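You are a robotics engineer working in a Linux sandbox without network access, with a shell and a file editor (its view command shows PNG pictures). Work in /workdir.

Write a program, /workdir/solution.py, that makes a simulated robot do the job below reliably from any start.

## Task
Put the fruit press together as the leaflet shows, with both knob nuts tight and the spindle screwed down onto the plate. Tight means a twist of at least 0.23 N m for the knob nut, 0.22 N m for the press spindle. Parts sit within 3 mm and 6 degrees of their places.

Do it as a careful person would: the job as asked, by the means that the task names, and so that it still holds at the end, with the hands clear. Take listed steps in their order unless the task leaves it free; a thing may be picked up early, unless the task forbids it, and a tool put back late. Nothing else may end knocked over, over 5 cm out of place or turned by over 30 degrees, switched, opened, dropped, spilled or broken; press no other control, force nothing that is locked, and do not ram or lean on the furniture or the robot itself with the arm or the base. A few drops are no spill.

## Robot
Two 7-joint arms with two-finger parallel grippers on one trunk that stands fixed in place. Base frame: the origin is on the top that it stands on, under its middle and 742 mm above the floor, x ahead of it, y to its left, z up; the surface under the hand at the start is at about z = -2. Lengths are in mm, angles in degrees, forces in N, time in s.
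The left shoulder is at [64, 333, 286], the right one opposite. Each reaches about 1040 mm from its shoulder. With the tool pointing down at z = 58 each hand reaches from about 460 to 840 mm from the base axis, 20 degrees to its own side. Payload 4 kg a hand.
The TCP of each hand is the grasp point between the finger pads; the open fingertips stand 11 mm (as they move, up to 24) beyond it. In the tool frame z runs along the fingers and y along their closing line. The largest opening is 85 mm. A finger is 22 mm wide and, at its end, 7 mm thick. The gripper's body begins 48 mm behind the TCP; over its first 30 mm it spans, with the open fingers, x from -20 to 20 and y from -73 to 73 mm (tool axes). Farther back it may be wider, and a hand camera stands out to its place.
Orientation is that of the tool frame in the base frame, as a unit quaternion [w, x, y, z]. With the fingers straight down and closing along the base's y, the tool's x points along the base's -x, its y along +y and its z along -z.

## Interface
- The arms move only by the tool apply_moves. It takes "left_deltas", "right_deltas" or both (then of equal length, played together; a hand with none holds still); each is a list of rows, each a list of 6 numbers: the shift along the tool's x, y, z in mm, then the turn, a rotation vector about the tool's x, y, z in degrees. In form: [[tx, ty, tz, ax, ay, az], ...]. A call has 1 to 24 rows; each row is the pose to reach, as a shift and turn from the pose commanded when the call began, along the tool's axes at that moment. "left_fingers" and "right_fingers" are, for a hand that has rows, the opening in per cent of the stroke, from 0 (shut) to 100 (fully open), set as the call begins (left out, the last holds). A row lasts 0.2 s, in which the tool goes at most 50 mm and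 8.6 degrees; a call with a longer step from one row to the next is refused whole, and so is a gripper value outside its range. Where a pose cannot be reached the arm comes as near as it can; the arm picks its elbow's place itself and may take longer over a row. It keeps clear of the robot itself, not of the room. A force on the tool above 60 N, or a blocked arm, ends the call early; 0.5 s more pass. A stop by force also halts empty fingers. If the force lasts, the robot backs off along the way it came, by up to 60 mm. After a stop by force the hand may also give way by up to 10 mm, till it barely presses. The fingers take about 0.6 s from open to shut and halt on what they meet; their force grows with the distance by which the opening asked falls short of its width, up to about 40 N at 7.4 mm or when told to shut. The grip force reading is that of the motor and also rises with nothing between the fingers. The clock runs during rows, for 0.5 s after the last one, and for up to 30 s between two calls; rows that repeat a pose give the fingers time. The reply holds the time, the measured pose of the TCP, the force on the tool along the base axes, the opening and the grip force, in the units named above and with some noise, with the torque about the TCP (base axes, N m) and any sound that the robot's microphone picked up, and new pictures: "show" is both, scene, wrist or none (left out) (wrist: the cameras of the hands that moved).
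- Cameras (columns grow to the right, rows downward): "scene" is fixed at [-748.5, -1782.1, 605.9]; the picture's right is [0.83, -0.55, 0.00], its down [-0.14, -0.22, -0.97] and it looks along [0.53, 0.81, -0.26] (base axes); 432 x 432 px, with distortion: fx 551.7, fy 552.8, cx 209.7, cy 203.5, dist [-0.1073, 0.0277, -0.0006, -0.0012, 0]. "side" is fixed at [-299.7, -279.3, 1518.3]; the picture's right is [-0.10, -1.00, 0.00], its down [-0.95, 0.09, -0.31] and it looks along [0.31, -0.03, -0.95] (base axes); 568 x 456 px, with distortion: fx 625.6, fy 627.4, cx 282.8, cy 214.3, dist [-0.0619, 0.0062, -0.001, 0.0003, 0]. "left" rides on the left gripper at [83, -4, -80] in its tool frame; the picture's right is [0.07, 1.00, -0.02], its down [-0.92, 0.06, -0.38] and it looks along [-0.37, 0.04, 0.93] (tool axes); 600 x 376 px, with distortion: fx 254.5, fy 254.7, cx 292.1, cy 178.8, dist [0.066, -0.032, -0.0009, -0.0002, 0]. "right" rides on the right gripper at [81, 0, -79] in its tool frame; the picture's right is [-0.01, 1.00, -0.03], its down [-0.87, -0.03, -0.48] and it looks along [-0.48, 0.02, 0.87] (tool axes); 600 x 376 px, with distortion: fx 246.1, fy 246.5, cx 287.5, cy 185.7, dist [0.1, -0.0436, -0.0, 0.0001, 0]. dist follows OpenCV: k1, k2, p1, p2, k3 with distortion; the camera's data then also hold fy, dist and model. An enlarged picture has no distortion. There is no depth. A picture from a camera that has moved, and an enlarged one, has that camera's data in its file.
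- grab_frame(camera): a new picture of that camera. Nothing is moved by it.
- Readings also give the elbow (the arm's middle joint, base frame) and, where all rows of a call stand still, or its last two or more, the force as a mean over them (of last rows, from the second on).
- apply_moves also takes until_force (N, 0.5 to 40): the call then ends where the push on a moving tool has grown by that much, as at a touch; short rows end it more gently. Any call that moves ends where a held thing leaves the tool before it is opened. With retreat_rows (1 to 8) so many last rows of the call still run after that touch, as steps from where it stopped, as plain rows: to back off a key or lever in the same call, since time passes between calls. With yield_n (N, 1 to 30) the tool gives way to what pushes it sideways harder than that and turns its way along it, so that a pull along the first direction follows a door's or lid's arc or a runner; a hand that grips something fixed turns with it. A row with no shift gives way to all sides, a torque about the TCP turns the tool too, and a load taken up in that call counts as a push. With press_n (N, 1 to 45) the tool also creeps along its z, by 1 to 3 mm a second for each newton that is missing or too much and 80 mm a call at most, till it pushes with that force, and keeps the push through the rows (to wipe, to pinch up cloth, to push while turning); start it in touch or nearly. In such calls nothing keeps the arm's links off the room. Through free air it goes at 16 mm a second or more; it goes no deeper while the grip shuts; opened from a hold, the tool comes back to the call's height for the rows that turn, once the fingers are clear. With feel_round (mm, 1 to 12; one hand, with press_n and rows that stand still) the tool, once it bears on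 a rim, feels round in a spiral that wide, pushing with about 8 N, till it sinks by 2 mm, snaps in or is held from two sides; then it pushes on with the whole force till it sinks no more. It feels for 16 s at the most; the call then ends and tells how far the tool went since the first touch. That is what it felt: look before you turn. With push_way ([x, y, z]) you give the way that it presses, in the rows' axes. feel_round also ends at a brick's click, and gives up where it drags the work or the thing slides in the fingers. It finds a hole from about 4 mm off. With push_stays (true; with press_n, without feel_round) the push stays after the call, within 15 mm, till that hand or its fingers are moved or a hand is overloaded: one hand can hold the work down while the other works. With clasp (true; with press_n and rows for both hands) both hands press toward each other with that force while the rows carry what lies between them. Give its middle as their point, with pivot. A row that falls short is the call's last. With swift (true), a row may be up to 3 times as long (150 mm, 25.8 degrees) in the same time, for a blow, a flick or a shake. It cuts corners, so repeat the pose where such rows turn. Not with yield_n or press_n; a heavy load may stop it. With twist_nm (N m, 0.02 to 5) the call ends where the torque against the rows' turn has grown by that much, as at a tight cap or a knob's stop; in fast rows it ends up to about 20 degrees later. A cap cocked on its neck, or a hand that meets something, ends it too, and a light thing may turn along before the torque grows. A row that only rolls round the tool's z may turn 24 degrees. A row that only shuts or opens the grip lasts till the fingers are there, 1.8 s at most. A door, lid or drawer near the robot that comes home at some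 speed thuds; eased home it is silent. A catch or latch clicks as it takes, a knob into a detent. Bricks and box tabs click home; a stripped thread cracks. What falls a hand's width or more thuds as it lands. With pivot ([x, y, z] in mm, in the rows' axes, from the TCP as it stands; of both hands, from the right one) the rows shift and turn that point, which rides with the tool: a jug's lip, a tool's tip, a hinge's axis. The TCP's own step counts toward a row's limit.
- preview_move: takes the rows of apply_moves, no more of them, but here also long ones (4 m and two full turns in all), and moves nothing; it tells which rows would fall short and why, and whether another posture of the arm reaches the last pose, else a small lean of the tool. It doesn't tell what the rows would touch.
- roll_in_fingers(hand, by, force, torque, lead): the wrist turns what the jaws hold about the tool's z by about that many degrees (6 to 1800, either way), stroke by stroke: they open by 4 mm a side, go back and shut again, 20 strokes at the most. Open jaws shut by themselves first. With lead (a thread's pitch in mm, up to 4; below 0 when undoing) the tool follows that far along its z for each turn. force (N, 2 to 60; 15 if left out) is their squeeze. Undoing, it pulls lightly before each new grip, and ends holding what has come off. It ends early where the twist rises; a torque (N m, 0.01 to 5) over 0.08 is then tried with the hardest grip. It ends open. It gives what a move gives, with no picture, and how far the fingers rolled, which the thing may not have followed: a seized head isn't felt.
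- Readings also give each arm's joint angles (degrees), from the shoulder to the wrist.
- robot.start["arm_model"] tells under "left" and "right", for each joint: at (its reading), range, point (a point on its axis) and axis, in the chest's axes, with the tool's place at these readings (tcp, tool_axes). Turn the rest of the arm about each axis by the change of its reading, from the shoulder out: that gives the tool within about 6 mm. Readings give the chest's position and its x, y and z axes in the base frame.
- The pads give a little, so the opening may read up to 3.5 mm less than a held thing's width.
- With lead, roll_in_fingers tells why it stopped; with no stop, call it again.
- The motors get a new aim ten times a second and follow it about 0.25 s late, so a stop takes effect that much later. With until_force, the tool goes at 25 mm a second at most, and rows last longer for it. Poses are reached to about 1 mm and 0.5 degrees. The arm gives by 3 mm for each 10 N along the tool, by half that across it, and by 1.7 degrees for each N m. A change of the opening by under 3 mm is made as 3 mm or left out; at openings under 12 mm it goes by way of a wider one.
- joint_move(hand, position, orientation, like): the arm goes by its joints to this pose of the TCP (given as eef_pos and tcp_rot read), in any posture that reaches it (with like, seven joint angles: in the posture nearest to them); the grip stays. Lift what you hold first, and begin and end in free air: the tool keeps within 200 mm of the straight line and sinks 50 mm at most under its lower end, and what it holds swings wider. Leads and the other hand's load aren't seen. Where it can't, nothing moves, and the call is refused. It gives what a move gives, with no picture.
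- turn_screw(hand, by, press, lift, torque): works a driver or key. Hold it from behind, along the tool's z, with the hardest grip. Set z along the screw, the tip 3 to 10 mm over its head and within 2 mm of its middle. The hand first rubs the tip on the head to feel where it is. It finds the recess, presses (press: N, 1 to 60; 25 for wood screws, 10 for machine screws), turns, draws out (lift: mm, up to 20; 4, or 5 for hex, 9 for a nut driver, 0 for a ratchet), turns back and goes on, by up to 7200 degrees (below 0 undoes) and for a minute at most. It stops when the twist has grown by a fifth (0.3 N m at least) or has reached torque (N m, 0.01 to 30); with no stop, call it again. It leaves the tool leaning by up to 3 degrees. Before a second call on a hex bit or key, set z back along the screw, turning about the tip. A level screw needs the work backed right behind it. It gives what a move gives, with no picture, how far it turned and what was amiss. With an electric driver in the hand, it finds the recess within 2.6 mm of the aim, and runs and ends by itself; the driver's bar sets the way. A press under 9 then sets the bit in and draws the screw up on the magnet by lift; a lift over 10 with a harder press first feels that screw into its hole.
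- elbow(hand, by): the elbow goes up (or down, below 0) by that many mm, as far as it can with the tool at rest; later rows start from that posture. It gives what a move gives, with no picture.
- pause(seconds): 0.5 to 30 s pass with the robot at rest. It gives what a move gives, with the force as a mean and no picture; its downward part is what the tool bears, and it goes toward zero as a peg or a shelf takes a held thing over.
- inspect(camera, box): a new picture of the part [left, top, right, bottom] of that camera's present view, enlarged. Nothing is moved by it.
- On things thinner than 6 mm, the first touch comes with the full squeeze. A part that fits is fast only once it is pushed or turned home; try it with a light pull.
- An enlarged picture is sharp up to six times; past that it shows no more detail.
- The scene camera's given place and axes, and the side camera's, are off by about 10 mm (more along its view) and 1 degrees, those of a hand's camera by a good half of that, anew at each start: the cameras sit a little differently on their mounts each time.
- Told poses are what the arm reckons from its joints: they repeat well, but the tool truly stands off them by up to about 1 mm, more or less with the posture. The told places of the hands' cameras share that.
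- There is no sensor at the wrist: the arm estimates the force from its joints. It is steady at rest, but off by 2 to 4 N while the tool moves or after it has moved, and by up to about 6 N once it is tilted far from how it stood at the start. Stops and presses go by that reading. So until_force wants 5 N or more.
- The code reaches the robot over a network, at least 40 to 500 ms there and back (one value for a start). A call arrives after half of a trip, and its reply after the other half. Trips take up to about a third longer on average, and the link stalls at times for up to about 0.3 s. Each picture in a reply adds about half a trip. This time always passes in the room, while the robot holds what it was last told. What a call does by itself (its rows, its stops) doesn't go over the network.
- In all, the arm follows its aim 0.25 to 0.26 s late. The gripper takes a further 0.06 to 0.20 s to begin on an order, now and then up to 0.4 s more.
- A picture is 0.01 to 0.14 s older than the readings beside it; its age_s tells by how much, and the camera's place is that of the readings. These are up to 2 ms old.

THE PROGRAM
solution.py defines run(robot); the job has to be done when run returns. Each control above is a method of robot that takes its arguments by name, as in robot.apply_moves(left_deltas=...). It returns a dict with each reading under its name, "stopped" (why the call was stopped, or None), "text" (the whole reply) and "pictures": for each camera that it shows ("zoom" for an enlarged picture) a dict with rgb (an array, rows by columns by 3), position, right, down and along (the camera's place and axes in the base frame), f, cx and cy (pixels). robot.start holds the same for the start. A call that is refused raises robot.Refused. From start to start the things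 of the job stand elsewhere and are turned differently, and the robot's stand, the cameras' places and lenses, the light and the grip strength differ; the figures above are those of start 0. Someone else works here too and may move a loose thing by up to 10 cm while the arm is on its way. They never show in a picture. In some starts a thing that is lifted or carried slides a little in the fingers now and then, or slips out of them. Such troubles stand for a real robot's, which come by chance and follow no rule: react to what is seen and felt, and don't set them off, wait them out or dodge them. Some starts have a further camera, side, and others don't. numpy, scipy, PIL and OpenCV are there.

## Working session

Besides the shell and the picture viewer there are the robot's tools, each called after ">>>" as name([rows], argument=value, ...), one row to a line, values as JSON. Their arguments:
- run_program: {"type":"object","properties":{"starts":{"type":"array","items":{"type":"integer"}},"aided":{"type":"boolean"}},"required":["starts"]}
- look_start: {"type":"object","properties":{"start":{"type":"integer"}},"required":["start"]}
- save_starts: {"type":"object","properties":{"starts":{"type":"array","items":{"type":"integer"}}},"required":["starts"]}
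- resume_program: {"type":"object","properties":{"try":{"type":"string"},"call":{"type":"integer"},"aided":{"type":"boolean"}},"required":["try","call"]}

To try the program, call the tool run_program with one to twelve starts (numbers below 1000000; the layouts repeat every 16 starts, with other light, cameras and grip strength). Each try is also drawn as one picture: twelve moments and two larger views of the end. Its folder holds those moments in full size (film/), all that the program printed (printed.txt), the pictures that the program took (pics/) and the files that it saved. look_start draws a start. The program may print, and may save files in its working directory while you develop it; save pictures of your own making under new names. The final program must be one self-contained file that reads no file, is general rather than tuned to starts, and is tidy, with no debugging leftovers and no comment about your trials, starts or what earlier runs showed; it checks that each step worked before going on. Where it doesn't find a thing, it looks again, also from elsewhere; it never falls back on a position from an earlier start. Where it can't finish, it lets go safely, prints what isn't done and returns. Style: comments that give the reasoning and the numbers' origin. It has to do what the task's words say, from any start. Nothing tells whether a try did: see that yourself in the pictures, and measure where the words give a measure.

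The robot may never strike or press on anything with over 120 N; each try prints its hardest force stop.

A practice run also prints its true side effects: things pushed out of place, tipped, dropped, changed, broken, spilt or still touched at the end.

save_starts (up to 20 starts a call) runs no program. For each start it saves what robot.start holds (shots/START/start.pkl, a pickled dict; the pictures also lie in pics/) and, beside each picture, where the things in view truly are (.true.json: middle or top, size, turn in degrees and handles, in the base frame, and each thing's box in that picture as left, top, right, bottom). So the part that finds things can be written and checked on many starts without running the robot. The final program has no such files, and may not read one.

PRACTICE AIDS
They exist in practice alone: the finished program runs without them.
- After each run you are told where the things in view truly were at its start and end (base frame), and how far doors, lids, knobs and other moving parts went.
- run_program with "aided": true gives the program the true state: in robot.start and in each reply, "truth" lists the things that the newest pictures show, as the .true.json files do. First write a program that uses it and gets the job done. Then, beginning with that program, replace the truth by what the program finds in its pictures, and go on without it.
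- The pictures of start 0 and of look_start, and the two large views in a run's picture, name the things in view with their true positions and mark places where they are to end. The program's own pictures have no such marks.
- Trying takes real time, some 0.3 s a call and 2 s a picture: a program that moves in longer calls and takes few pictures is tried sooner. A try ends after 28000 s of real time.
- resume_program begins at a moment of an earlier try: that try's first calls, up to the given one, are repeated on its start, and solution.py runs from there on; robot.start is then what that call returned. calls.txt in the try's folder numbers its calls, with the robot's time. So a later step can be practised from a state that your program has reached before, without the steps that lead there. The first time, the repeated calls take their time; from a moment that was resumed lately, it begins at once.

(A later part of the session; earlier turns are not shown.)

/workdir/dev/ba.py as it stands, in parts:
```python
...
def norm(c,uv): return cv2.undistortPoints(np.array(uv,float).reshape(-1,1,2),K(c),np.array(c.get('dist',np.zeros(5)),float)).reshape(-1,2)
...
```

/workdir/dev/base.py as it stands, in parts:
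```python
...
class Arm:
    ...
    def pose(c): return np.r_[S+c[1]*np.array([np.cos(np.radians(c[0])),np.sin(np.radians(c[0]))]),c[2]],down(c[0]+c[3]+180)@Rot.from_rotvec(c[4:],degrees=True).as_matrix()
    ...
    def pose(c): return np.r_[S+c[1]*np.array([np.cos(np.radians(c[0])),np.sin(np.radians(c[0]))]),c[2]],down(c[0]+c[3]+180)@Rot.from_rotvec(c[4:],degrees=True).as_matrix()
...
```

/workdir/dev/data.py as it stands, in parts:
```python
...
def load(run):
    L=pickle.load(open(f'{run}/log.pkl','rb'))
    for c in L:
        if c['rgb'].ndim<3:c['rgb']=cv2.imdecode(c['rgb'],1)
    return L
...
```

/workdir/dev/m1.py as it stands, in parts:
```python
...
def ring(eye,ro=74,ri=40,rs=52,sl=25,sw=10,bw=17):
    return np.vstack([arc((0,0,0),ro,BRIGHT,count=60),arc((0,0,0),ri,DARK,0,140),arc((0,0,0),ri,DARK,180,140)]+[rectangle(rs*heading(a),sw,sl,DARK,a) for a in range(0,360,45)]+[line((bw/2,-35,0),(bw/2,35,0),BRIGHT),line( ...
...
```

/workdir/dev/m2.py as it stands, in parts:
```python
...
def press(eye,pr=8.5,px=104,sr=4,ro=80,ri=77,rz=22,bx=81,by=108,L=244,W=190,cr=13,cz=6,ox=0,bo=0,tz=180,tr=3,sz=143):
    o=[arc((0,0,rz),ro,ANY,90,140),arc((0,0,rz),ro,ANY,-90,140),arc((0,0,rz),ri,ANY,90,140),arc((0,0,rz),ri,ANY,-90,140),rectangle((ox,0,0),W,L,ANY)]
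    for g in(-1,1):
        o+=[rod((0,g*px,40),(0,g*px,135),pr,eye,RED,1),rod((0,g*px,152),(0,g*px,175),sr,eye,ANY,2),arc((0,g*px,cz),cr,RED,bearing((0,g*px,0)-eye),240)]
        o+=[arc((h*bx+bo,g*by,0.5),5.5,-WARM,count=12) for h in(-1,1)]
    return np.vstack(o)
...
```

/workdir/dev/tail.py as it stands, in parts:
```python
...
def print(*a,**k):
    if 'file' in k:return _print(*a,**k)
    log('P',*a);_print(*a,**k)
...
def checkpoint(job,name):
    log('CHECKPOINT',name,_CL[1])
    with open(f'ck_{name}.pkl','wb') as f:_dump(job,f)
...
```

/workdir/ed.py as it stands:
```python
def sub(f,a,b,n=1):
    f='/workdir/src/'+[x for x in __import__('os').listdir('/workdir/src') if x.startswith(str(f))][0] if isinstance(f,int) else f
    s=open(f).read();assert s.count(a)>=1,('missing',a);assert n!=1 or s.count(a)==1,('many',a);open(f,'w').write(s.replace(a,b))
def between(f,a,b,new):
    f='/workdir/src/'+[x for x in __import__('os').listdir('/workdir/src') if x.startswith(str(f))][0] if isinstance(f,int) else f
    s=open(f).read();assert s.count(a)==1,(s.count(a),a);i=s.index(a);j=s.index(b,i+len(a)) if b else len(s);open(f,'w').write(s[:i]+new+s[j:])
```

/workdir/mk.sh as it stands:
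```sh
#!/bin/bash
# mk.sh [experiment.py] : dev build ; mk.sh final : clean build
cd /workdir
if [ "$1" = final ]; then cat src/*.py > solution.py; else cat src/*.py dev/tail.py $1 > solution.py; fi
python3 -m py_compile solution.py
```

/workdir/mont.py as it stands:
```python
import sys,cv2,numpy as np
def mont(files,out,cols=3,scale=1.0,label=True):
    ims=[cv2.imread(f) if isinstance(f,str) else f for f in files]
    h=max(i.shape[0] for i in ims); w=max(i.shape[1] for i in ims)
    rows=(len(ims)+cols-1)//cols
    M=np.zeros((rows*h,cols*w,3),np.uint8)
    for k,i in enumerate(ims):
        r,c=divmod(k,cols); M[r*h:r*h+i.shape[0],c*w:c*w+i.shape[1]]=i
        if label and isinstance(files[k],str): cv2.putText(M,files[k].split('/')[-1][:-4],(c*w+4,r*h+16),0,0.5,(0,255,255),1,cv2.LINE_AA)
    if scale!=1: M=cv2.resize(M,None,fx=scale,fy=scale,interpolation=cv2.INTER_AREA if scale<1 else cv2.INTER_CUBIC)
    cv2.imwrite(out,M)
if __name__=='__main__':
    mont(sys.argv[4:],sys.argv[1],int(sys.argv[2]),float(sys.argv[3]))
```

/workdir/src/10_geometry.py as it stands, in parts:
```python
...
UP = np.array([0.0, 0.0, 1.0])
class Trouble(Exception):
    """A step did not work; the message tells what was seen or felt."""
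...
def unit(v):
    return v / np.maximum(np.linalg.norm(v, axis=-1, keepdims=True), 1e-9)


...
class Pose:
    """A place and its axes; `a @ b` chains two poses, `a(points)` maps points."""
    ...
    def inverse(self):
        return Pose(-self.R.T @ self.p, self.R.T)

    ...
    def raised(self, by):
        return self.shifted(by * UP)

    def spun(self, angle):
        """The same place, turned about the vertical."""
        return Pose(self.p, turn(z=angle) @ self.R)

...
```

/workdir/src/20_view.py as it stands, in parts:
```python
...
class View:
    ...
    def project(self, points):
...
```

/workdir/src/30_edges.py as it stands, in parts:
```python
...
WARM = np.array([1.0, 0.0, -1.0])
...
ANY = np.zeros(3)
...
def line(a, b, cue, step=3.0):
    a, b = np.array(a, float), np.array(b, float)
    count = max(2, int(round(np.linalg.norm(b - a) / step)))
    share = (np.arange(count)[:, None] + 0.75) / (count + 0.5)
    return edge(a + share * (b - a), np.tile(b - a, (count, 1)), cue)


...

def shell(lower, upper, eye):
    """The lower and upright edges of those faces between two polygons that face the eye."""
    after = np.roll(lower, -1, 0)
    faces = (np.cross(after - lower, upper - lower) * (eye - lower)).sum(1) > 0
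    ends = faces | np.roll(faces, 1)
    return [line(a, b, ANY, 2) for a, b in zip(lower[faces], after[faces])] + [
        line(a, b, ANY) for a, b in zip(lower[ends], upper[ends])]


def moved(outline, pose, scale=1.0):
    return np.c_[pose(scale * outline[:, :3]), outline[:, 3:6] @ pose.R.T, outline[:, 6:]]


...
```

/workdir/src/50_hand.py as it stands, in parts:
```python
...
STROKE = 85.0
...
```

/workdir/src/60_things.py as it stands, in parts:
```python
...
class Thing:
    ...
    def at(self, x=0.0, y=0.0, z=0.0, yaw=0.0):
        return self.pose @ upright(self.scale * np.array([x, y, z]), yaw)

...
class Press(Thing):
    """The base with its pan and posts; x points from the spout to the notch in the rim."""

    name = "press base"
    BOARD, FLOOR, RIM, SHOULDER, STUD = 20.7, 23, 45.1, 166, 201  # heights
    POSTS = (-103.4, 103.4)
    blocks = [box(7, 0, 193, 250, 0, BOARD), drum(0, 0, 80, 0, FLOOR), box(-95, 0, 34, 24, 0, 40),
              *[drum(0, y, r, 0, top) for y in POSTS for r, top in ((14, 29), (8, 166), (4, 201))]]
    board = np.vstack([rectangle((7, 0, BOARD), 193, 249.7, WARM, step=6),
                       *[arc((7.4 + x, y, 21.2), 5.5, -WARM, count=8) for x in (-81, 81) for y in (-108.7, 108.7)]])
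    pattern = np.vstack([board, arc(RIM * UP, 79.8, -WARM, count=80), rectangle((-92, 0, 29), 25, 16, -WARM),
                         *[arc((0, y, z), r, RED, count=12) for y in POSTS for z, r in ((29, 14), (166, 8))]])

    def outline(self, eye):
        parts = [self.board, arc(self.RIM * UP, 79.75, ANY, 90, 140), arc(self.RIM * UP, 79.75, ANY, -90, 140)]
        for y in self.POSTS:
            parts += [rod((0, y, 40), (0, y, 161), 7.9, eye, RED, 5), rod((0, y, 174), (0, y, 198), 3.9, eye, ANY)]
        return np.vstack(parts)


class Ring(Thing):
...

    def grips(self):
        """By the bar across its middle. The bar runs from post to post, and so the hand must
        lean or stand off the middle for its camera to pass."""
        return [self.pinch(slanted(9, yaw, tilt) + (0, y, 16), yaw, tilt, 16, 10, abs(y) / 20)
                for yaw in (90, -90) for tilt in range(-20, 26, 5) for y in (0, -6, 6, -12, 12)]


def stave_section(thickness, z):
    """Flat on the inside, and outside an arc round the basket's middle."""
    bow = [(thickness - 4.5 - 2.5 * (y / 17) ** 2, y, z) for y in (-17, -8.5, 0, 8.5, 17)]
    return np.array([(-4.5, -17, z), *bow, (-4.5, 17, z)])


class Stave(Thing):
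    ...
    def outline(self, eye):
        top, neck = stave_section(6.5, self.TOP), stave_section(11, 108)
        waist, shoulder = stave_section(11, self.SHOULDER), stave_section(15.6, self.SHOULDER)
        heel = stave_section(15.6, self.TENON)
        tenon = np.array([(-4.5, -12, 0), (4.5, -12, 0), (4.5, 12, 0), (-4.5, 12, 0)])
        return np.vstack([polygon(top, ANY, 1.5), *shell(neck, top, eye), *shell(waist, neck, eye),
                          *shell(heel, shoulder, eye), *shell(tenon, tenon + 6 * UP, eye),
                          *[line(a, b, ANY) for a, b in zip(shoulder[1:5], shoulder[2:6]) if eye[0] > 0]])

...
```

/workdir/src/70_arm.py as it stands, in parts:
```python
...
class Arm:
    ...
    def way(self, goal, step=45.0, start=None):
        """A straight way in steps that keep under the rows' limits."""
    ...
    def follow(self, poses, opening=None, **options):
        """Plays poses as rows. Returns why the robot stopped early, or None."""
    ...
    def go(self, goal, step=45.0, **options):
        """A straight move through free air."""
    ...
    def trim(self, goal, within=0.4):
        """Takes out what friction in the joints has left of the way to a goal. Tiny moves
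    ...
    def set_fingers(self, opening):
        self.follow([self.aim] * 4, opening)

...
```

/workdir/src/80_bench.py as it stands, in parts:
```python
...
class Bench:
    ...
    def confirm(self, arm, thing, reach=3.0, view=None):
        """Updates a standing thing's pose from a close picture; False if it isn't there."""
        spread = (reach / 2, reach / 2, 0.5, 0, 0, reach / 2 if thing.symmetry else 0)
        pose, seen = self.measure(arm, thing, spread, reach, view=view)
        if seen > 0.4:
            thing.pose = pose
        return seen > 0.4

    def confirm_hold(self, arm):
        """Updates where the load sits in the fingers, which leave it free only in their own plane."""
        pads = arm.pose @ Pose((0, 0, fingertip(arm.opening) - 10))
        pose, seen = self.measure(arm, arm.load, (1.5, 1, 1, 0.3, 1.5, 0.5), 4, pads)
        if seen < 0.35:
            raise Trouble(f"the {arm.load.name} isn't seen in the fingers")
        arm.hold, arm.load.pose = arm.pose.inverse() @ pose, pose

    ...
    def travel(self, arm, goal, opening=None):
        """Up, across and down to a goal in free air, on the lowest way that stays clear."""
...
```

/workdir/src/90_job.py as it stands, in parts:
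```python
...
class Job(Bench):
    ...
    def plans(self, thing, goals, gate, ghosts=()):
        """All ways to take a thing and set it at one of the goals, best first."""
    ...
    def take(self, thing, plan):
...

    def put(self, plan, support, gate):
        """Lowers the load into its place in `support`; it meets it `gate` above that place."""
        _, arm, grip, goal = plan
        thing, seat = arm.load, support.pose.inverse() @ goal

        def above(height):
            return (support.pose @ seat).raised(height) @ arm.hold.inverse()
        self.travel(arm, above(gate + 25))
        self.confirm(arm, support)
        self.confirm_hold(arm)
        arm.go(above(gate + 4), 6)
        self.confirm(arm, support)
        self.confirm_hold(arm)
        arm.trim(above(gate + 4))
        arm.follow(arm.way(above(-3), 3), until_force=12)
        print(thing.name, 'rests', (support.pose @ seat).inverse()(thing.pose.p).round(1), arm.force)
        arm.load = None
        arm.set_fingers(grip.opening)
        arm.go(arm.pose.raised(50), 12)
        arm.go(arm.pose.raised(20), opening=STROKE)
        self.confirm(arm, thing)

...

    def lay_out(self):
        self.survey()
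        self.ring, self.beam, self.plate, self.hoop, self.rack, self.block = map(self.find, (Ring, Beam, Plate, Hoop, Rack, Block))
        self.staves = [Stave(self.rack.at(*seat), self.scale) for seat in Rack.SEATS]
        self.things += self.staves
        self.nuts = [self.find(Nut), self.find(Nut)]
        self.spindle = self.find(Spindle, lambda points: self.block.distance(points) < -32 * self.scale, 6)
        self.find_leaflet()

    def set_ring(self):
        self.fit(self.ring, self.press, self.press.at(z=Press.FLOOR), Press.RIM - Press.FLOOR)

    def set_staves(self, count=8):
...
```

```bash
cd /workdir; grep -v "apply\|joint" runs/014_start8/log.txt | cut -c1-200 | head -60; python3 mont.py v/a.png 5 0.64 runs/014_start8/f0*.jpg
```

```text
[27 80s] P -7.880216890112556 0.9214041336267983
[27 80s] CHECKPOINT laid 27
[27 80s] TAKE stave ring [312.    58.    -7.88] right cost 7.4 grip [-0.   12.46 30.76] yaw -90 tilt 5
[30 124s]   fit 1 stave ring  1.00 264 x [-0.69  0.49  0.22  0.    0.    0.03] at [311.29  58.45  -7.66] yaw 3.0 lean 0.0
[32 126s]   fit 2 stave ring  1.00 264 x [ 0.07 -0.32 -0.21  0.    0.   -0.01] at [311.37  58.14  -7.87] yaw 3.0 lean 0.0
[37 134s]   fit 3 stave ring HELD 0.93 207 x [-0.44  0.2  -0.25 -0.11 -0.19  0.21] at [311.18  59.04  47.21] yaw 2.8 lean 0.2
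[41 140s]   fit 4 press base  0.78 50 x [-0.    1.14  0.26  0.    0.   -1.04] at [ 355.82 -158.87   -7.62] yaw 8.0 lean 0.0
[42 140s]   fit 5 stave ring HELD 0.94 213 x [ 0.04 -0.2   0.12 -0.03 -0.05  0.08] at [ 355.75 -159.84   58.65] yaw 9.0 lean 0.3
[44 142s]   fit 6 press base  0.84 73 x [-0.18 -0.14 -0.02  0.    0.    0.02] at [ 355.66 -159.04   -7.64] yaw 8.0 lean 0.0
[45 142s]   fit 7 stave ring HELD 0.95 207 x [ 0.22 -0.06 -0.18  0.    0.02  0.01] at [ 355.41 -159.52   37.93] yaw 7.9 lean 0.3
[48 150s] P stave ring rests [0.2 0.1 2.8] [-0.2 -0.2 -0.7]
[52 156s]   fit 8 stave ring  1.00 264 x [-0.1   0.19  0.12  0.    0.   -0.06] at [ 355.71 -158.69   16.44] yaw 7.8 lean 0.1
[52 156s] CHECKPOINT ring 52
[52 156s] P slot 0 stave 0
[52 156s] TAKE stave [ 286.61 -353.94   -4.19] right cost 10.1 grip [  0.92   0.   108.24] yaw 90 tilt 0
[56 174s]   fit 9 stave  0.93 263 x [-1.39 -0.59  0.23  0.    0.    0.16] at [ 285.16 -354.38   -3.96] yaw -5.8 lean 0.0
[58 175s]   fit 10 stave  0.90 289 x [ 0.01  0.27  0.35  0.    0.   -0.03] at [ 285.19 -354.11   -3.61] yaw -5.9 lean 0.0
[63 183s]   fit 11 stave HELD 0.83 227 x [-0.06 -0.42 -0.97 -0.21  0.27  0.22] at [ 284.85 -354.1    57.86] yaw -6.1 lean 0.3
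[67 189s]   fit 12 stave ring  0.99 254 x [ 0.41  0.26 -0.12  0.    0.   -0.05] at [ 356.08 -158.38   16.32] yaw 7.8 lean 0.1
[68 189s]   fit 13 stave HELD 0.82 248 x [ 0.15  0.83  0.2  -0.01  0.02 -0.08] at [ 403.12 -152.35   62.46] yaw 7.9 lean 0.1
[70 192s]   fit 14 stave ring  0.98 250 x [-0.45 -0.26 -0.13  0.    0.    0.03] at [ 355.67 -158.7    16.19] yaw 7.8 lean 0.1
[71 192s]   fit 15 stave HELD 0.85 255 x [ 0.84 -0.79 -0.49  0.09  0.81 -0.34] at [ 402.19 -150.45   41.96] yaw 8.2 lean 0.8
[75 199s] P stave rests [ 0.4  0.3 18.4] [-1.1  2.1 -0.5]
[79 204s]   fit 16 stave  0.31 285 x [-0.47  0.58 -0.03  0.    0.    0.96] at [ 402.92 -151.35   39.1 ] yaw 8.7 lean 0.1
[79 204s] P slot 225 stave 7
[79 204s] TAKE stave [ 221.39 -486.06   -4.19] right cost 10.9 grip [  0.92   0.   108.24] yaw 90 tilt 0
[83 217s]   fit 17 stave  0.89 289 x [1.3  1.36 0.03 0.   0.   1.28] at [ 219.96 -487.28   -4.17] yaw 175.3 lean 0.0
[85 218s]   fit 18 stave  0.89 289 x [-0.1   0.12  0.19  0.    0.    0.09] at [ 220.05 -487.41   -3.98] yaw 175.4 lean 0.0
[90 227s]   fit 19 stave HELD 0.75 240 x [-0.25 -0.28 -0.24 -0.37  0.46  0.12] at [ 219.45 -487.03   56.56] yaw 175.2 lean 0.5
[94 234s]   fit 20 stave ring  0.98 241 x [ 0.12 -0.1   0.31  0.    0.    0.01] at [ 355.8  -158.79   16.5 ] yaw 7.8 lean 0.1
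[95 234s]   fit 21 stave HELD 0.92 249 x [ 0.27 -0.24 -0.23 -0.05 -0.18 -0.54] at [ 326.63 -197.57   62.19] yaw -126.8 lean 0.2
[97 236s]   fit 22 stave ring  0.95 237 x [-0.3  -0.06  0.08  0.    0.   -0.  ] at [ 355.51 -158.89   16.58] yaw 7.8 lean 0.1
[98 236s]   fit 23 stave HELD 0.90 249 x [ 0.29  0.46 -0.17  0.07 -0.3  -0.06] at [ 326.39 -197.42   41.66] yaw -127.1 lean 0.4
[103 247s] P stave rests [0.1 0.  0.5] [-0.8  0.2  9.3]
[107 252s]   fit 24 stave  0.91 289 x [ 0.04  0.14  0.01  0.    0.   -0.01] at [ 326.62 -197.25   21.67] yaw -127.1 lean 0.2
[107 252s] CHECKPOINT s2 107
[107 252s] real 236 cpu 52
```

View /workdir/v/a.png

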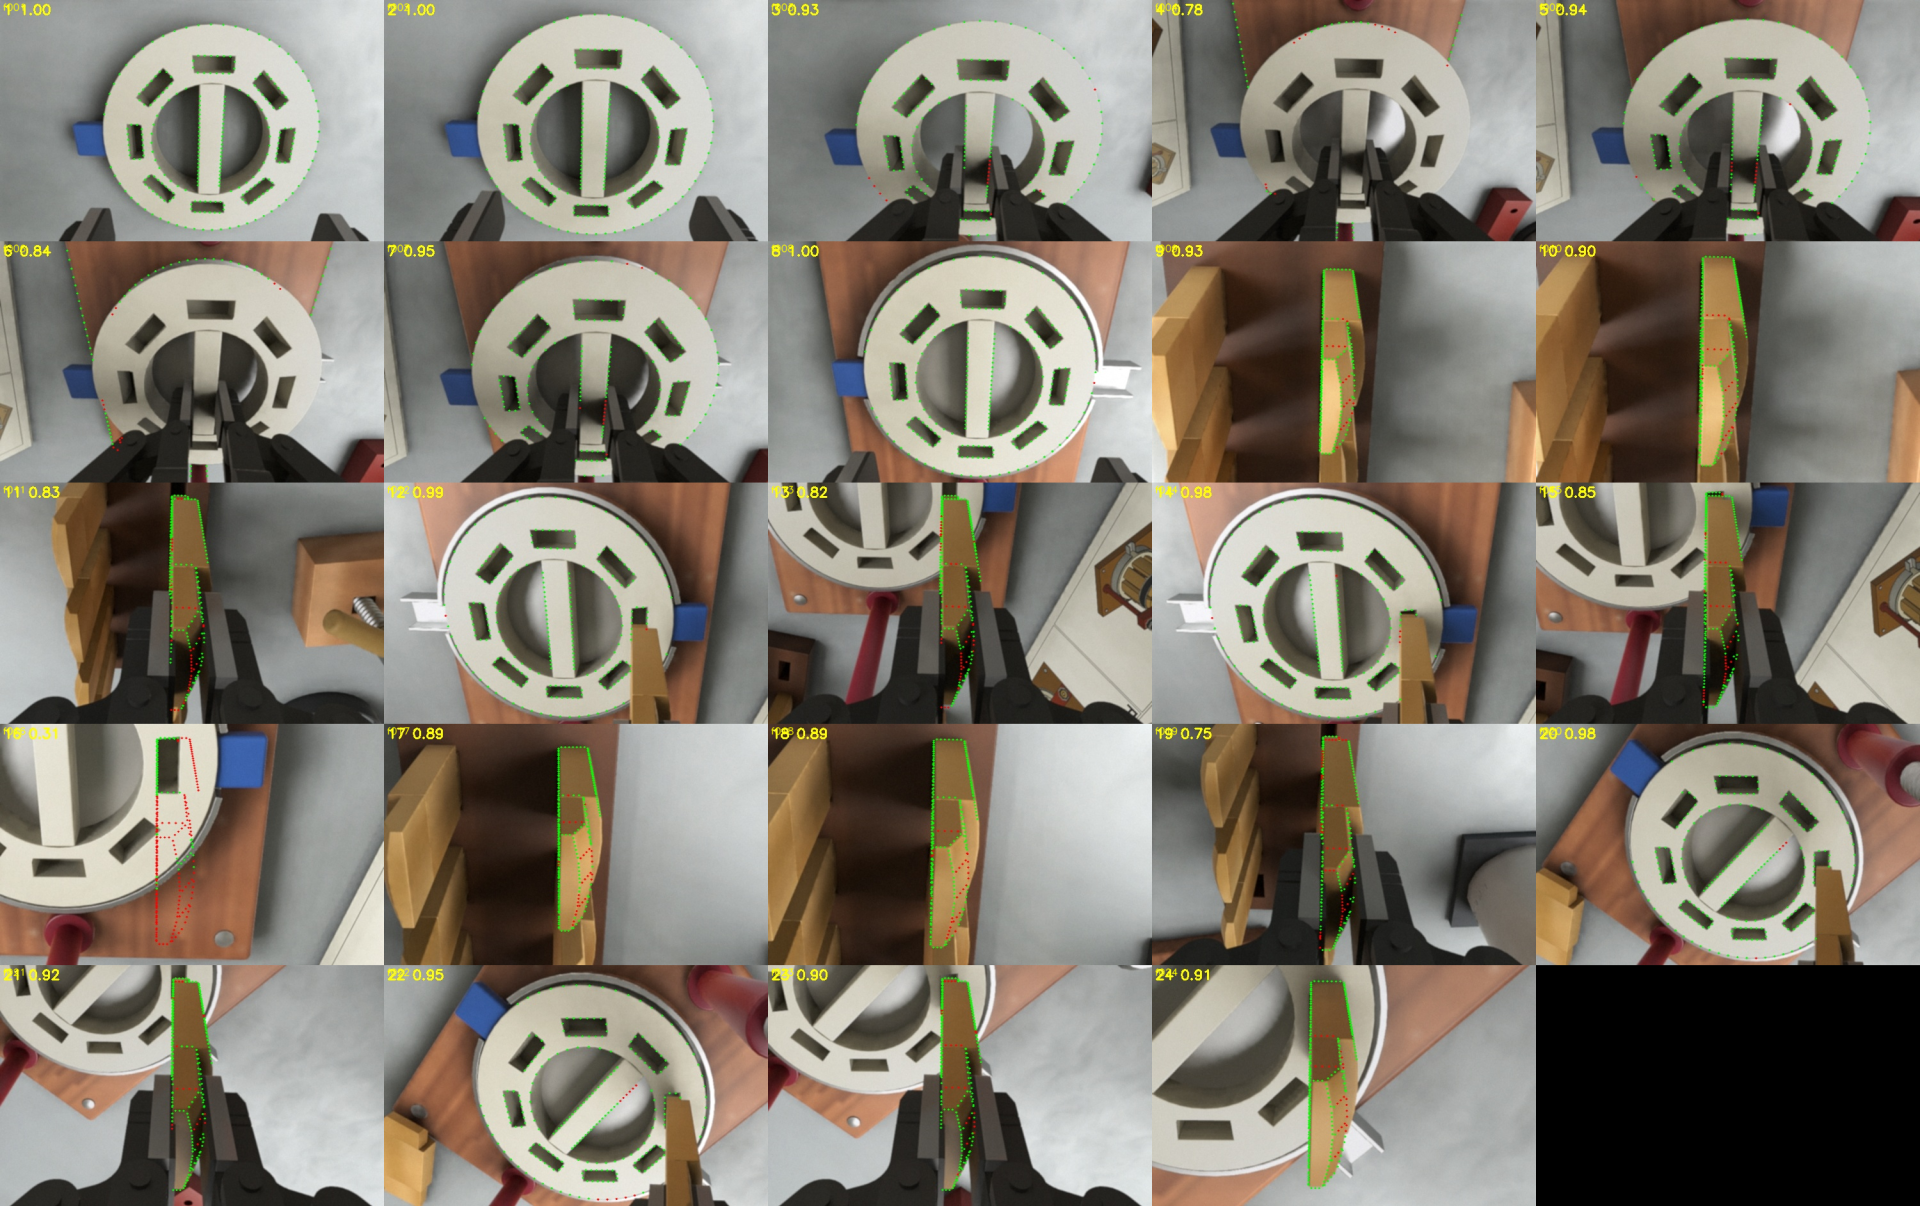

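```bash
cd /workdir && grep -E "^\[(4[6-9]|7[2-5]|99|10[0-4]) " runs/014_start8/log.txt | cut -c1-300; cat > dev/f.py <<'E'
from data import *
import data
_R=_NONE=None
class _U(pickle.Unpickler):
    def persistent_load(s,n):return globals()[n]
def fits(run):
    F={}
    with open(f'/workdir/runs/{run}/fits.pkl','rb') as f:
        while True:
            try:d=_U(f).load()
            except EOFError:return F
            d['view'].rgb=cv2.imdecode(d['view'].rgb,1)[:,:,::-1].copy();F[d['n']]=d
def ck(run,name):return _U(open(f'/workdir/runs/{run}/ck_{name}.pkl','rb')).load()
E
cd dev; python3 -c "
from f import *
F=fits('014_start8');ims=[]
for n in(12,14,20,22):
    d=F[n];v=d['view'];st=[t for t in d['things'] if t.name=='stave' and t.pose.p[2]>41][0];c=v.project(st.pose.p).astype(int)
    ims.append(cv2.resize(v.rgb[c[1]-50:c[1]+50,c[0]-50:c[0]+50,::-1],None,fx=4,fy=4,interpolation=cv2.INTER_CUBIC))
mont(ims,'../v/a.png',4)"
```

```text
[46 145s]     apply r (6, [-0.3, -0.1, -0.0, 0.0, -0.0, -0.0])  -> [354.4, -147.5, 68.7] F [-1.4, 2.6, -2.1] Tz 0.15 op 14.8 62.9 q3 1.8 q7 -122.4  
[47 146s]     apply r (6, [-0.1, 0.4, 0.0, 0.0, 0.0, 0.0])  -> [353.7, -147.6, 68.7] F [-0.1, 3.4, -1.1] Tz 0.12 op 14.8 62.6 q3 1.9 q7 -122.4  
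[48 150s]     apply r (10, [-2.1, -0.1, 27.5, 0.0, 0.0, 0.0]) {'until_force': 12} -> [354.1, -147.3, 47.1] F [-0.2, -0.2, -0.7] Tz 0.17 op 14.8 62.5 q3 2.6 q7 -122.7 stopped in row 10 (right hand): the force on the tool changed by as much as was asked; the commanded pose now lies on the row's line, 
[48 150s] P stave ring rests [0.2 0.1 2.8] [-0.2 -0.2 -0.7]
[49 152s]     apply r (4, [0.0, 0.0, 0.0, 0.0, 0.0, 0.0]) {'right_fingers': 29.1} -> [353.8, -147.4, 47.2] F [-2.6, 0.9, -1.3] Tz 0.06 op 24.8 0.1 q3 2.5 q7 -122.6  
[72 194s]     apply r (6, [-0.3, 0.3, 0.4, -0.1, -0.8, 0.3])  -> [404.1, -152.0, 148.4] F [0.1, 1.6, -0.9] Tz 0.15 op 9.7 63.2 q3 1.3 q7 69.2  
[73 196s]     apply r (6, [-0.3, 0.1, 0.2, 0.0, 0.0, 0.0])  -> [404.4, -151.8, 148.2] F [-2.1, 2.3, -1.0] Tz 0.1 op 9.7 62.2 q3 1.2 q7 69.2  
[74 198s]     apply r (6, [-0.4, -0.1, 0.1, 0.0, 0.0, 0.0])  -> [404.2, -152.5, 148.4] F [-0.7, 2.6, 0.6] Tz 0.17 op 9.7 62.5 q3 1.1 q7 69.2  
[75 199s]     apply r (8, [0.7, 0.2, 23.5, 0.0, 0.0, 0.0]) {'until_force': 12} -> [404.6, -151.8, 145.9] F [-1.1, 2.1, -0.5] Tz 0.17 op 9.7 62.9 q3 0.9 q7 69.1 stopped in row 4 (right hand): the force on the tool changed by as much as was asked; the commanded pose now lies on the row's line, as far 
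[75 199s] P stave rests [ 0.4  0.3 18.4] [-1.1  2.1 -0.5]
[99 239s]     apply r (6, [-0.5, -0.0, -0.1, -0.1, 0.3, 0.1])  -> [326.4, -197.1, 149.5] F [-2.5, 1.9, -2.2] Tz 0.07 op 9.7 62.4 q3 -1.9 q7 -64.8  
[100 241s]     apply r (6, [-0.1, 0.4, 0.3, 0.0, 0.0, 0.0])  -> [325.7, -197.8, 149.0] F [-1.2, 0.5, -0.5] Tz 0.21 op 9.7 62.8 q3 -1.9 q7 -64.8  
[101 242s]     apply r (6, [0.0, -0.4, -0.1, 0.0, 0.0, 0.0])  -> [326.5, -197.6, 149.1] F [-0.6, 2.0, 1.1] Tz 0.16 op 9.7 62.3 q3 -1.8 q7 -64.7  
[102 244s]     apply r (6, [-0.3, 0.1, 0.0, 0.0, 0.0, 0.0])  -> [326.0, -197.3, 148.8] F [-2.7, 1.8, -0.2] Tz 0.11 op 9.7 62.5 q3 -1.9 q7 -64.8  
[103 247s]     apply r (8, [0.4, -0.3, 23.5, 0.0, 0.0, 0.0]) {'until_force': 12} -> [326.2, -197.2, 129.0] F [-0.8, 0.2, 9.3] Tz 0.28 op 9.7 63.1 q3 -1.8 q7 -64.9  
[103 247s] P stave rests [0.1 0.  0.5] [-0.8  0.2  9.3]
[104 249s]     apply r (4, [0.0, 0.0, 0.0, 0.0, 0.0, 0.0]) {'right_fingers': 23.7} -> [326.0, -197.3, 129.0] F [-0.9, 0.1, 1.9] Tz 0.17 op 20.0 0.1 q3 -1.7 q7 -65.0  
```

View /workdir/v/a.png

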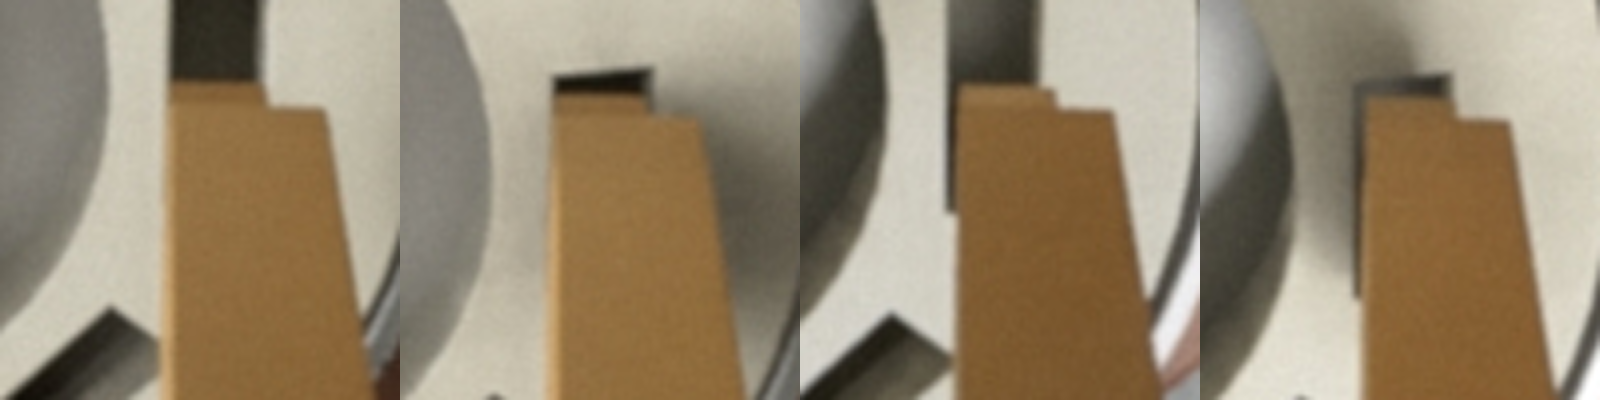

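```bash
cd /workdir && python3 - <<'E'
from ed import *
between(30,'def shell(','def moved(','''def solid(sections, eye, cue, step=2.0):
    """The silhouette and the sharp creases of a body lofted through level polygons."""
    faces = [sections[0][::-1], sections[-1]] + [
        np.array([lower[i - 1], lower[i], upper[i], upper[i - 1]])
        for lower, upper in zip(sections, sections[1:]) for i in range(len(lower))]
    normals = {}
    for face in faces:
        area = np.cross(face, np.roll(face, -1, 0)).sum(0)
        if np.linalg.norm(area) > 1:
            normals.update({(tuple(a), tuple(b)): unit(area) for a, b in zip(face, np.roll(face, -1, 0))})
    lines = []
    for (a, b), normal in normals.items():
        beyond = normals.get((b, a), normal)
        if normal @ (eye - a) > 0 >= beyond @ (eye - a):
            lines.append(line(a, b, cue, step if a[2] == b[2] else 2 * step))
        elif normal @ (eye - a) > 0 and normal @ beyond < 0.7 and a < b:
            lines.append(line(a, b, ANY, step if a[2] == b[2] else 2 * step))
    return np.vstack(lines)


''')
between(60,'''        top, neck = stave_section''','''    def grips''','''        body = [stave_section(*level) for level in ((15.6, 18), (15.6, 83), (11, 83), (11, 108), (6.5, 118))]
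        tenon = np.array([(-4.5, -12, 0), (4.5, -12, 0), (4.5, 12, 0), (-4.5, 12, 0)])
        tip = solid([tenon, tenon + UP], eye, WARM)
        return np.vstack([solid(body, eye, WARM, 1.5), tip[tip[:, 2] == 0]])

''')
sub(60,'20.7, 23, 45.1','20.7, 26, 45.1')
between(90,'    def put(','    def lay_out','''    def put(self, plan, support, gate, short=0.0):
        """Lowers the load into its place in `support`; it meets it `gate` above that place."""
        _, arm, grip, goal = plan
        thing, seat = arm.load, support.pose.inverse() @ goal

        def above(height, offset=(0, 0)):
            return (support.pose @ seat @ Pose((*offset, height))) @ arm.hold.inverse()
        self.travel(arm, above(gate + 25))
        self.confirm_hold(arm)
        for offset in ((0, 0), (0, 0), (0.5, 0), (-0.5, 0), (0, 0.8), (0, -0.8)):
            arm.go(above(gate + 4), 6)
            self.confirm(arm, support)
            self.confirm_hold(arm)
            arm.trim(above(gate + 4, offset))
            arm.follow(arm.way(arm.aim.raised(short - gate - 6), 3), until_force=12)
            off = (support.pose @ seat).inverse()(thing.pose.p)
            print(thing.name, 'rests', off.round(1), arm.force)
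            if off[2] < short + 3:
                break
        else:
            raise Trouble('no seat')
        arm.load = None
        arm.set_fingers(grip.opening)
        arm.go(arm.pose.raised(50), 12)
        arm.go(arm.pose.raised(20), opening=STROKE)
        thing.pose = support.pose @ seat
        self.confirm(arm, thing)

    def fit(self, thing, support, goal, gate, short=0.0):
        goals = [goal.spun(a) for a in range(0, 360, 360 // thing.symmetry if thing.symmetry else 20)]
        plan = self.plans(thing, [goal.raised(short) for goal in goals], gate * self.scale)[0]
        self.take(thing, plan)
        self.put(plan._replace(goal=plan.goal.raised(-short)), support, gate * self.scale, short)

''')
E
cat > dev/x.py <<'E'
def main(robot):
    job=Job(robot);job.lay_out();print(job.table,job.scale);checkpoint(job,'laid')
    job.set_ring();checkpoint(job,'ring')
    job.set_staves(8);checkpoint(job,'staves')
    job.fit(job.hoop,job.ring,job.ring.at(z=88),35,23);checkpoint(job,'hoop')
    job.fit(job.plate,job.ring,job.ring.at(z=23),100);checkpoint(job,'plate')
    job.fit(job.beam,job.press,job.press.at(z=Press.SHOULDER),35);checkpoint(job,'beam')
E
./mk.sh dev/x.py
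```

```text
(no output)
```

>>> run_program(starts=[8])

```text
start 8: the program ran to its end; ended at 535 s after 272 calls; force stops 0; side effects: none; picture: runs/015_start8/film.png
truly, at the start (base frame, mm): stave ring middle [322.0, 58.0, 3.0], turned -86.0 degrees; stave middle [230.0, -349.0, 51.0], turned 84.0 degrees; stave middle [225.0, -395.0, 51.0], turned 84.0 degrees; stave middle [221.0, -441.0, 51.0], turned 80.0 degrees; stave middle [216.0, -487.0, 51.0], turned 84.0 degrees; stave middle [288.0, -355.0, 51.0], turned -96.0 degrees; stave middle [283.0, -401.0, 51.0], turned -96.0 degrees; stave middle [278.0, -447.0, 51.0], turned -96.0 degrees; stave middle [274.0, -493.0, 51.0], turned -96.0 degrees; iron hoop middle [414.0, -638.0, 3.0], turned -47.0 degrees; pressing plate middle [336.0, 247.0, 40.0], turned -30.0 degrees; cross beam middle [108.0, 28.0, 7.0], turned -80.0 degrees; knob nut middle [214.0, 224.0, 1.0], turned -53.0 degrees; knob nut middle [301.0, 355.0, 1.0], turned -95.0 degrees; press spindle middle [409.0, -445.0, 42.0], turned 148.0 degrees; leaflet middle [613.0, -226.0, 126.0], turned -97.0 degrees
truly, at the end (base frame, mm): stave ring middle [365.0, -159.0, 27.0], turned -83.0 degrees; stave middle [307.0, -166.0, 76.0], turned 97.0 degrees; stave middle [361.0, -209.0, 76.0], turned -174.0 degrees; stave middle [348.0, -110.0, 76.0], turned 8.0 degrees; stave middle [325.0, -198.0, 76.0], turned 142.0 degrees; stave middle [406.0, -154.0, 76.0], turned -84.0 degrees; stave middle [394.0, -192.0, 76.0], turned -128.0 degrees; stave middle [387.0, -120.0, 76.0], turned -38.0 degrees; stave middle [317.0, -129.0, 76.0], turned 52.0 degrees; iron hoop middle [360.0, -157.0, 114.0], turned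 45.0 degrees; pressing plate middle [336.0, 247.0, 40.0], turned -30.0 degrees; cross beam middle [108.0, 28.0, 7.0], turned -80.0 degrees; knob nut middle [214.0, 224.0, 1.0], turned -53.0 degrees; knob nut middle [301.0, 355.0, 1.0], turned -95.0 degrees; press spindle middle [409.0, -445.0, 42.0], turned 148.0 degrees; stave rack middle [252.0, -421.0, 3.0], turned -96.0 degrees
-7.897834045154654 0.9213571846617482
stave ring rests [ 0.5  0.3 -0.1] [0.6 1.1 3. ]
slot 0 stave 0
stave rests [1.1 0.2 0.9] [-2.1 -0.7  6.2]
slot 135 stave 3
stave rests [-0.  -0.2 -0.1] [-3.4 -0.2  4.9]
slot 45 stave 2
stave rests [ 0.1 -0.1 -0.2] [-1.5  1.6  3. ]
slot 315 stave 1
stave rests [0.  0.8 0.9] [-2.3  0.   4.5]
slot 225 stave 7
stave rests [-0.1 -0.3  0.5] [-2.5 -0.4  8.9]
slot 180 stave 4
stave rests [-0.2 -0.4 -1.1] [-1.1 -0.7  3.6]
slot 90 stave 6
stave rests [-0.  -0.5 -0.6] [-2.2 -1.2  0.6]
slot 270 stave 5
stave rests [ 0.1 -0.3  0.7] [-1.9  1.1  7.7]
iron hoop rests [ 0.1 -0.5 21.9] [ 1.7  0.6 -1.6]
Traceback (most recent call last):
  File "solution.py", line 1273, in run
    try:(globals().get('main') or _run)(_R)
        ~~~~~~~~~~~~~~~~~~~~~~~~~~~~~~~^^^^
  File "solution.py", line 1281, in main
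    job.fit(job.plate,job.ring,job.ring.at(z=23),100);checkpoint(job,'plate')
    ~~~~~~~^^^^^^^^^^^^^^^^^^^^^^^^^^^^^^^^^^^^^^^^^^
  File "solution.py", line 1164, in fit
    plan = self.plans(thing, [goal.raised(short) for goal in goals], gate * self.scale)[0]
           ~~~~~~~~~~~~~~~~~~~~~~~~~~~~~~~~~~~~~~~~~~~~~~~~~~~~~~~~~~~~~~~~~~~~~~~~~~~~^^^
IndexError: list index out of range
```

```bash
cd /workdir; grep -A60 "TAKE iron" runs/015_start8/log.txt | cut -c1-210 | head -32; python3 mont.py v/a.png 4 0.8 $(ls runs/015_start8/f0*.jpg | tail -11) runs/015_start8/film/11*
```

```text
[249 501s] TAKE iron hoop [ 418.  -638.    -7.9] right cost 15.0 grip [-9.7  55.03 36.22] yaw 10 tilt 0
[250 505s]     joint r   -> [408.0, -582.9, 186.0] F [0.7, 0.7, 0.5] Tz 0.12 op 84.8 0.0 q3 1.5 q7 46.8  
[251 506s]     apply r (3, [0.0, 0.0, 87.8, 0.0, 0.0, 0.0]) {'right_fingers': 100.0} -> [408.3, -582.9, 97.9] F [-0.7, 1.4, -0.9] Tz 0.22 op 84.8 0.0 q3 1.3 q7 47.0  
[252 506s]   fit 64 iron hoop  0.85 142 x [-2.74  0.01  0.37  0.    0.    0.  ] at [ 415.26 -637.99   -7.53] yaw 0.0 lean 0.0
[253 508s]     apply r (2, [-2.7, -0.5, 24.6, 0.0, 0.0, 0.0])  -> [405.6, -582.4, 73.9] F [-0.4, 0.0, 1.3] Tz 0.11 op 84.8 0.1 q3 1.2 q7 47.3  
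[254 508s]   fit 65 iron hoop  0.85 138 x [-0.09  0.1   0.04  0.    0.    0.  ] at [ 415.17 -637.9    -7.49] yaw 0.0 lean 0.0
[255 510s]     apply r (5, [-0.1, -0.1, 13.0, 0.0, 0.0, 0.0]) {'right_fingers': 22.1} -> [405.4, -582.4, 60.6] F [1.1, 2.1, 0.4] Tz 0.12 op 18.3 0.0 q3 1.1 q7 47.3  
[256 511s]     apply r (5, [0.0, 0.0, 32.0, 0.0, 0.0, 0.0])  -> [405.4, -582.6, 28.9] F [-1.6, 1.5, 1.7] Tz 0.14 op 18.3 0.0 q3 1.0 q7 47.3  
[257 513s]     apply r (4, [0.0, 0.0, 0.0, 0.0, 0.0, 0.0]) {'right_fingers': 0.0} -> [405.5, -582.6, 29.1] F [-1.1, 1.6, 1.0] Tz 0.13 op 3.6 60.2 q3 1.0 q7 47.3  
[258 515s]     apply r (7, [0.0, 0.0, -55.0, 0.0, 0.0, 0.0])  -> [405.6, -583.2, 83.5] F [-1.7, -0.1, -3.9] Tz 0.07 op 4.1 59.6 q3 1.0 q7 47.1  
[259 515s]   fit 66 iron hoop HELD 0.73 114 x [-0.95 -0.62  1.86  0.41 -0.1   0.1 ] at [ 413.97 -637.85   44.53] yaw -0.1 lean 0.6
[260 518s]     apply r (5, [0.0, 0.0, -162.3, 0.0, 0.0, 0.0])  -> [405.3, -582.1, 246.4] F [-1.7, -0.8, -5.4] Tz 0.02 op 4.1 59.4 q3 1.5 q7 46.6  
[261 521s]     joint r   -> [300.9, -165.0, 246.4] F [0.4, 0.6, -2.3] Tz 0.1 op 4.1 59.7 q3 -10.4 q7 62.1  
[262 523s]     apply r (3, [-0.1, -0.4, 53.2, 0.0, 0.0, 0.0])  -> [300.4, -164.9, 192.4] F [-1.0, 1.8, -2.0] Tz 0.24 op 4.1 58.9 q3 -10.8 q7 60.5  
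[263 523s]   fit 67 iron hoop HELD 0.65 113 x [-0.08  0.1   1.55  0.56  0.32  0.01] at [ 355.61 -159.03  151.86] yaw 87.1 lean 0.6
[264 525s]     apply r (5, [0.1, -0.4, 19.5, -0.6, -0.3, -0.0])  -> [300.2, -164.9, 173.0] F [-0.3, 1.0, -5.3] Tz 0.24 op 4.1 59.8 q3 -10.9 q7 59.2  
[265 525s]   fit 68 stave ring  0.97 32 x [ 0.09  0.61  0.07  0.    0.   -0.  ] at [ 356.48 -158.33   16.2 ] yaw 7.2 lean 0.0
[266 525s]   fit 69 iron hoop HELD 0.59 115 x [-0.08  0.67 -0.27  0.12  0.05  0.  ] at [ 356.25 -159.08  132.92] yaw 87.0 lean 0.5
[267 527s]     apply r (6, [0.6, 0.1, -0.2, -0.1, -0.0, -0.0])  -> [300.4, -164.4, 173.5] F [-1.8, 2.3, -3.2] Tz 0.15 op 4.1 59.8 q3 -11.0 q7 58.7  
[268 529s]     apply r (6, [0.1, -0.3, 15.2, 0.0, -0.0, 0.0]) {'until_force': 12} -> [300.5, -164.0, 158.6] F [1.7, 0.6, -1.6] Tz 0.14 op 4.1 59.6 q3 -10.9 q7 57.6  
[268 529s] P iron hoop rests [ 0.1 -0.5 21.9] [ 1.7  0.6 -1.6]
[269 531s]     apply r (4, [0.0, 0.0, 0.0, 0.0, -0.0, -0.0]) {'right_fingers': 22.1} -> [300.6, -164.1, 158.5] F [-0.5, 1.3, -2.4] Tz 0.15 op 18.8 0.0 q3 -10.9 q7 57.8  
[270 533s]     apply r (6, [-0.1, 0.7, -50.1, 0.0, -0.0, -0.0])  -> [300.6, -164.3, 208.4] F [-2.9, 2.2, -1.3] Tz 0.08 op 18.8 0.1 q3 -11.4 q7 60.0  
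[271 534s]     apply r (2, [-0.3, 0.3, -19.9, -0.1, 0.1, 0.0]) {'right_fingers': 100.0} -> [300.6, -163.8, 228.4] F [1.0, 2.3, -1.5] Tz 0.11 op 85.3 0.1 q3 -11.4 q7 60.7  
[272 534s]   fit 70 iron hoop  0.31 72 x [ 2.04 -2.76  0.1   0.    0.    0.  ] at [ 359.34 -156.42   97.38] yaw 87.2 lean 0.0
[272 534s] CHECKPOINT hoop 272
[272 534s] Traceback (most recent call last):
  File "solution.py", line 1273, in run
    try:(globals().get('main') or _run)(_R)
        ~~~~~~~~~~~~~~~~~~~~~~~~~~~~~~~^^^^
  File "solution.py", line 1281, in main
    job.fit(job.plate,job.ring,job.ring.at(z=23),100);checkpoint(job,'plate')
```

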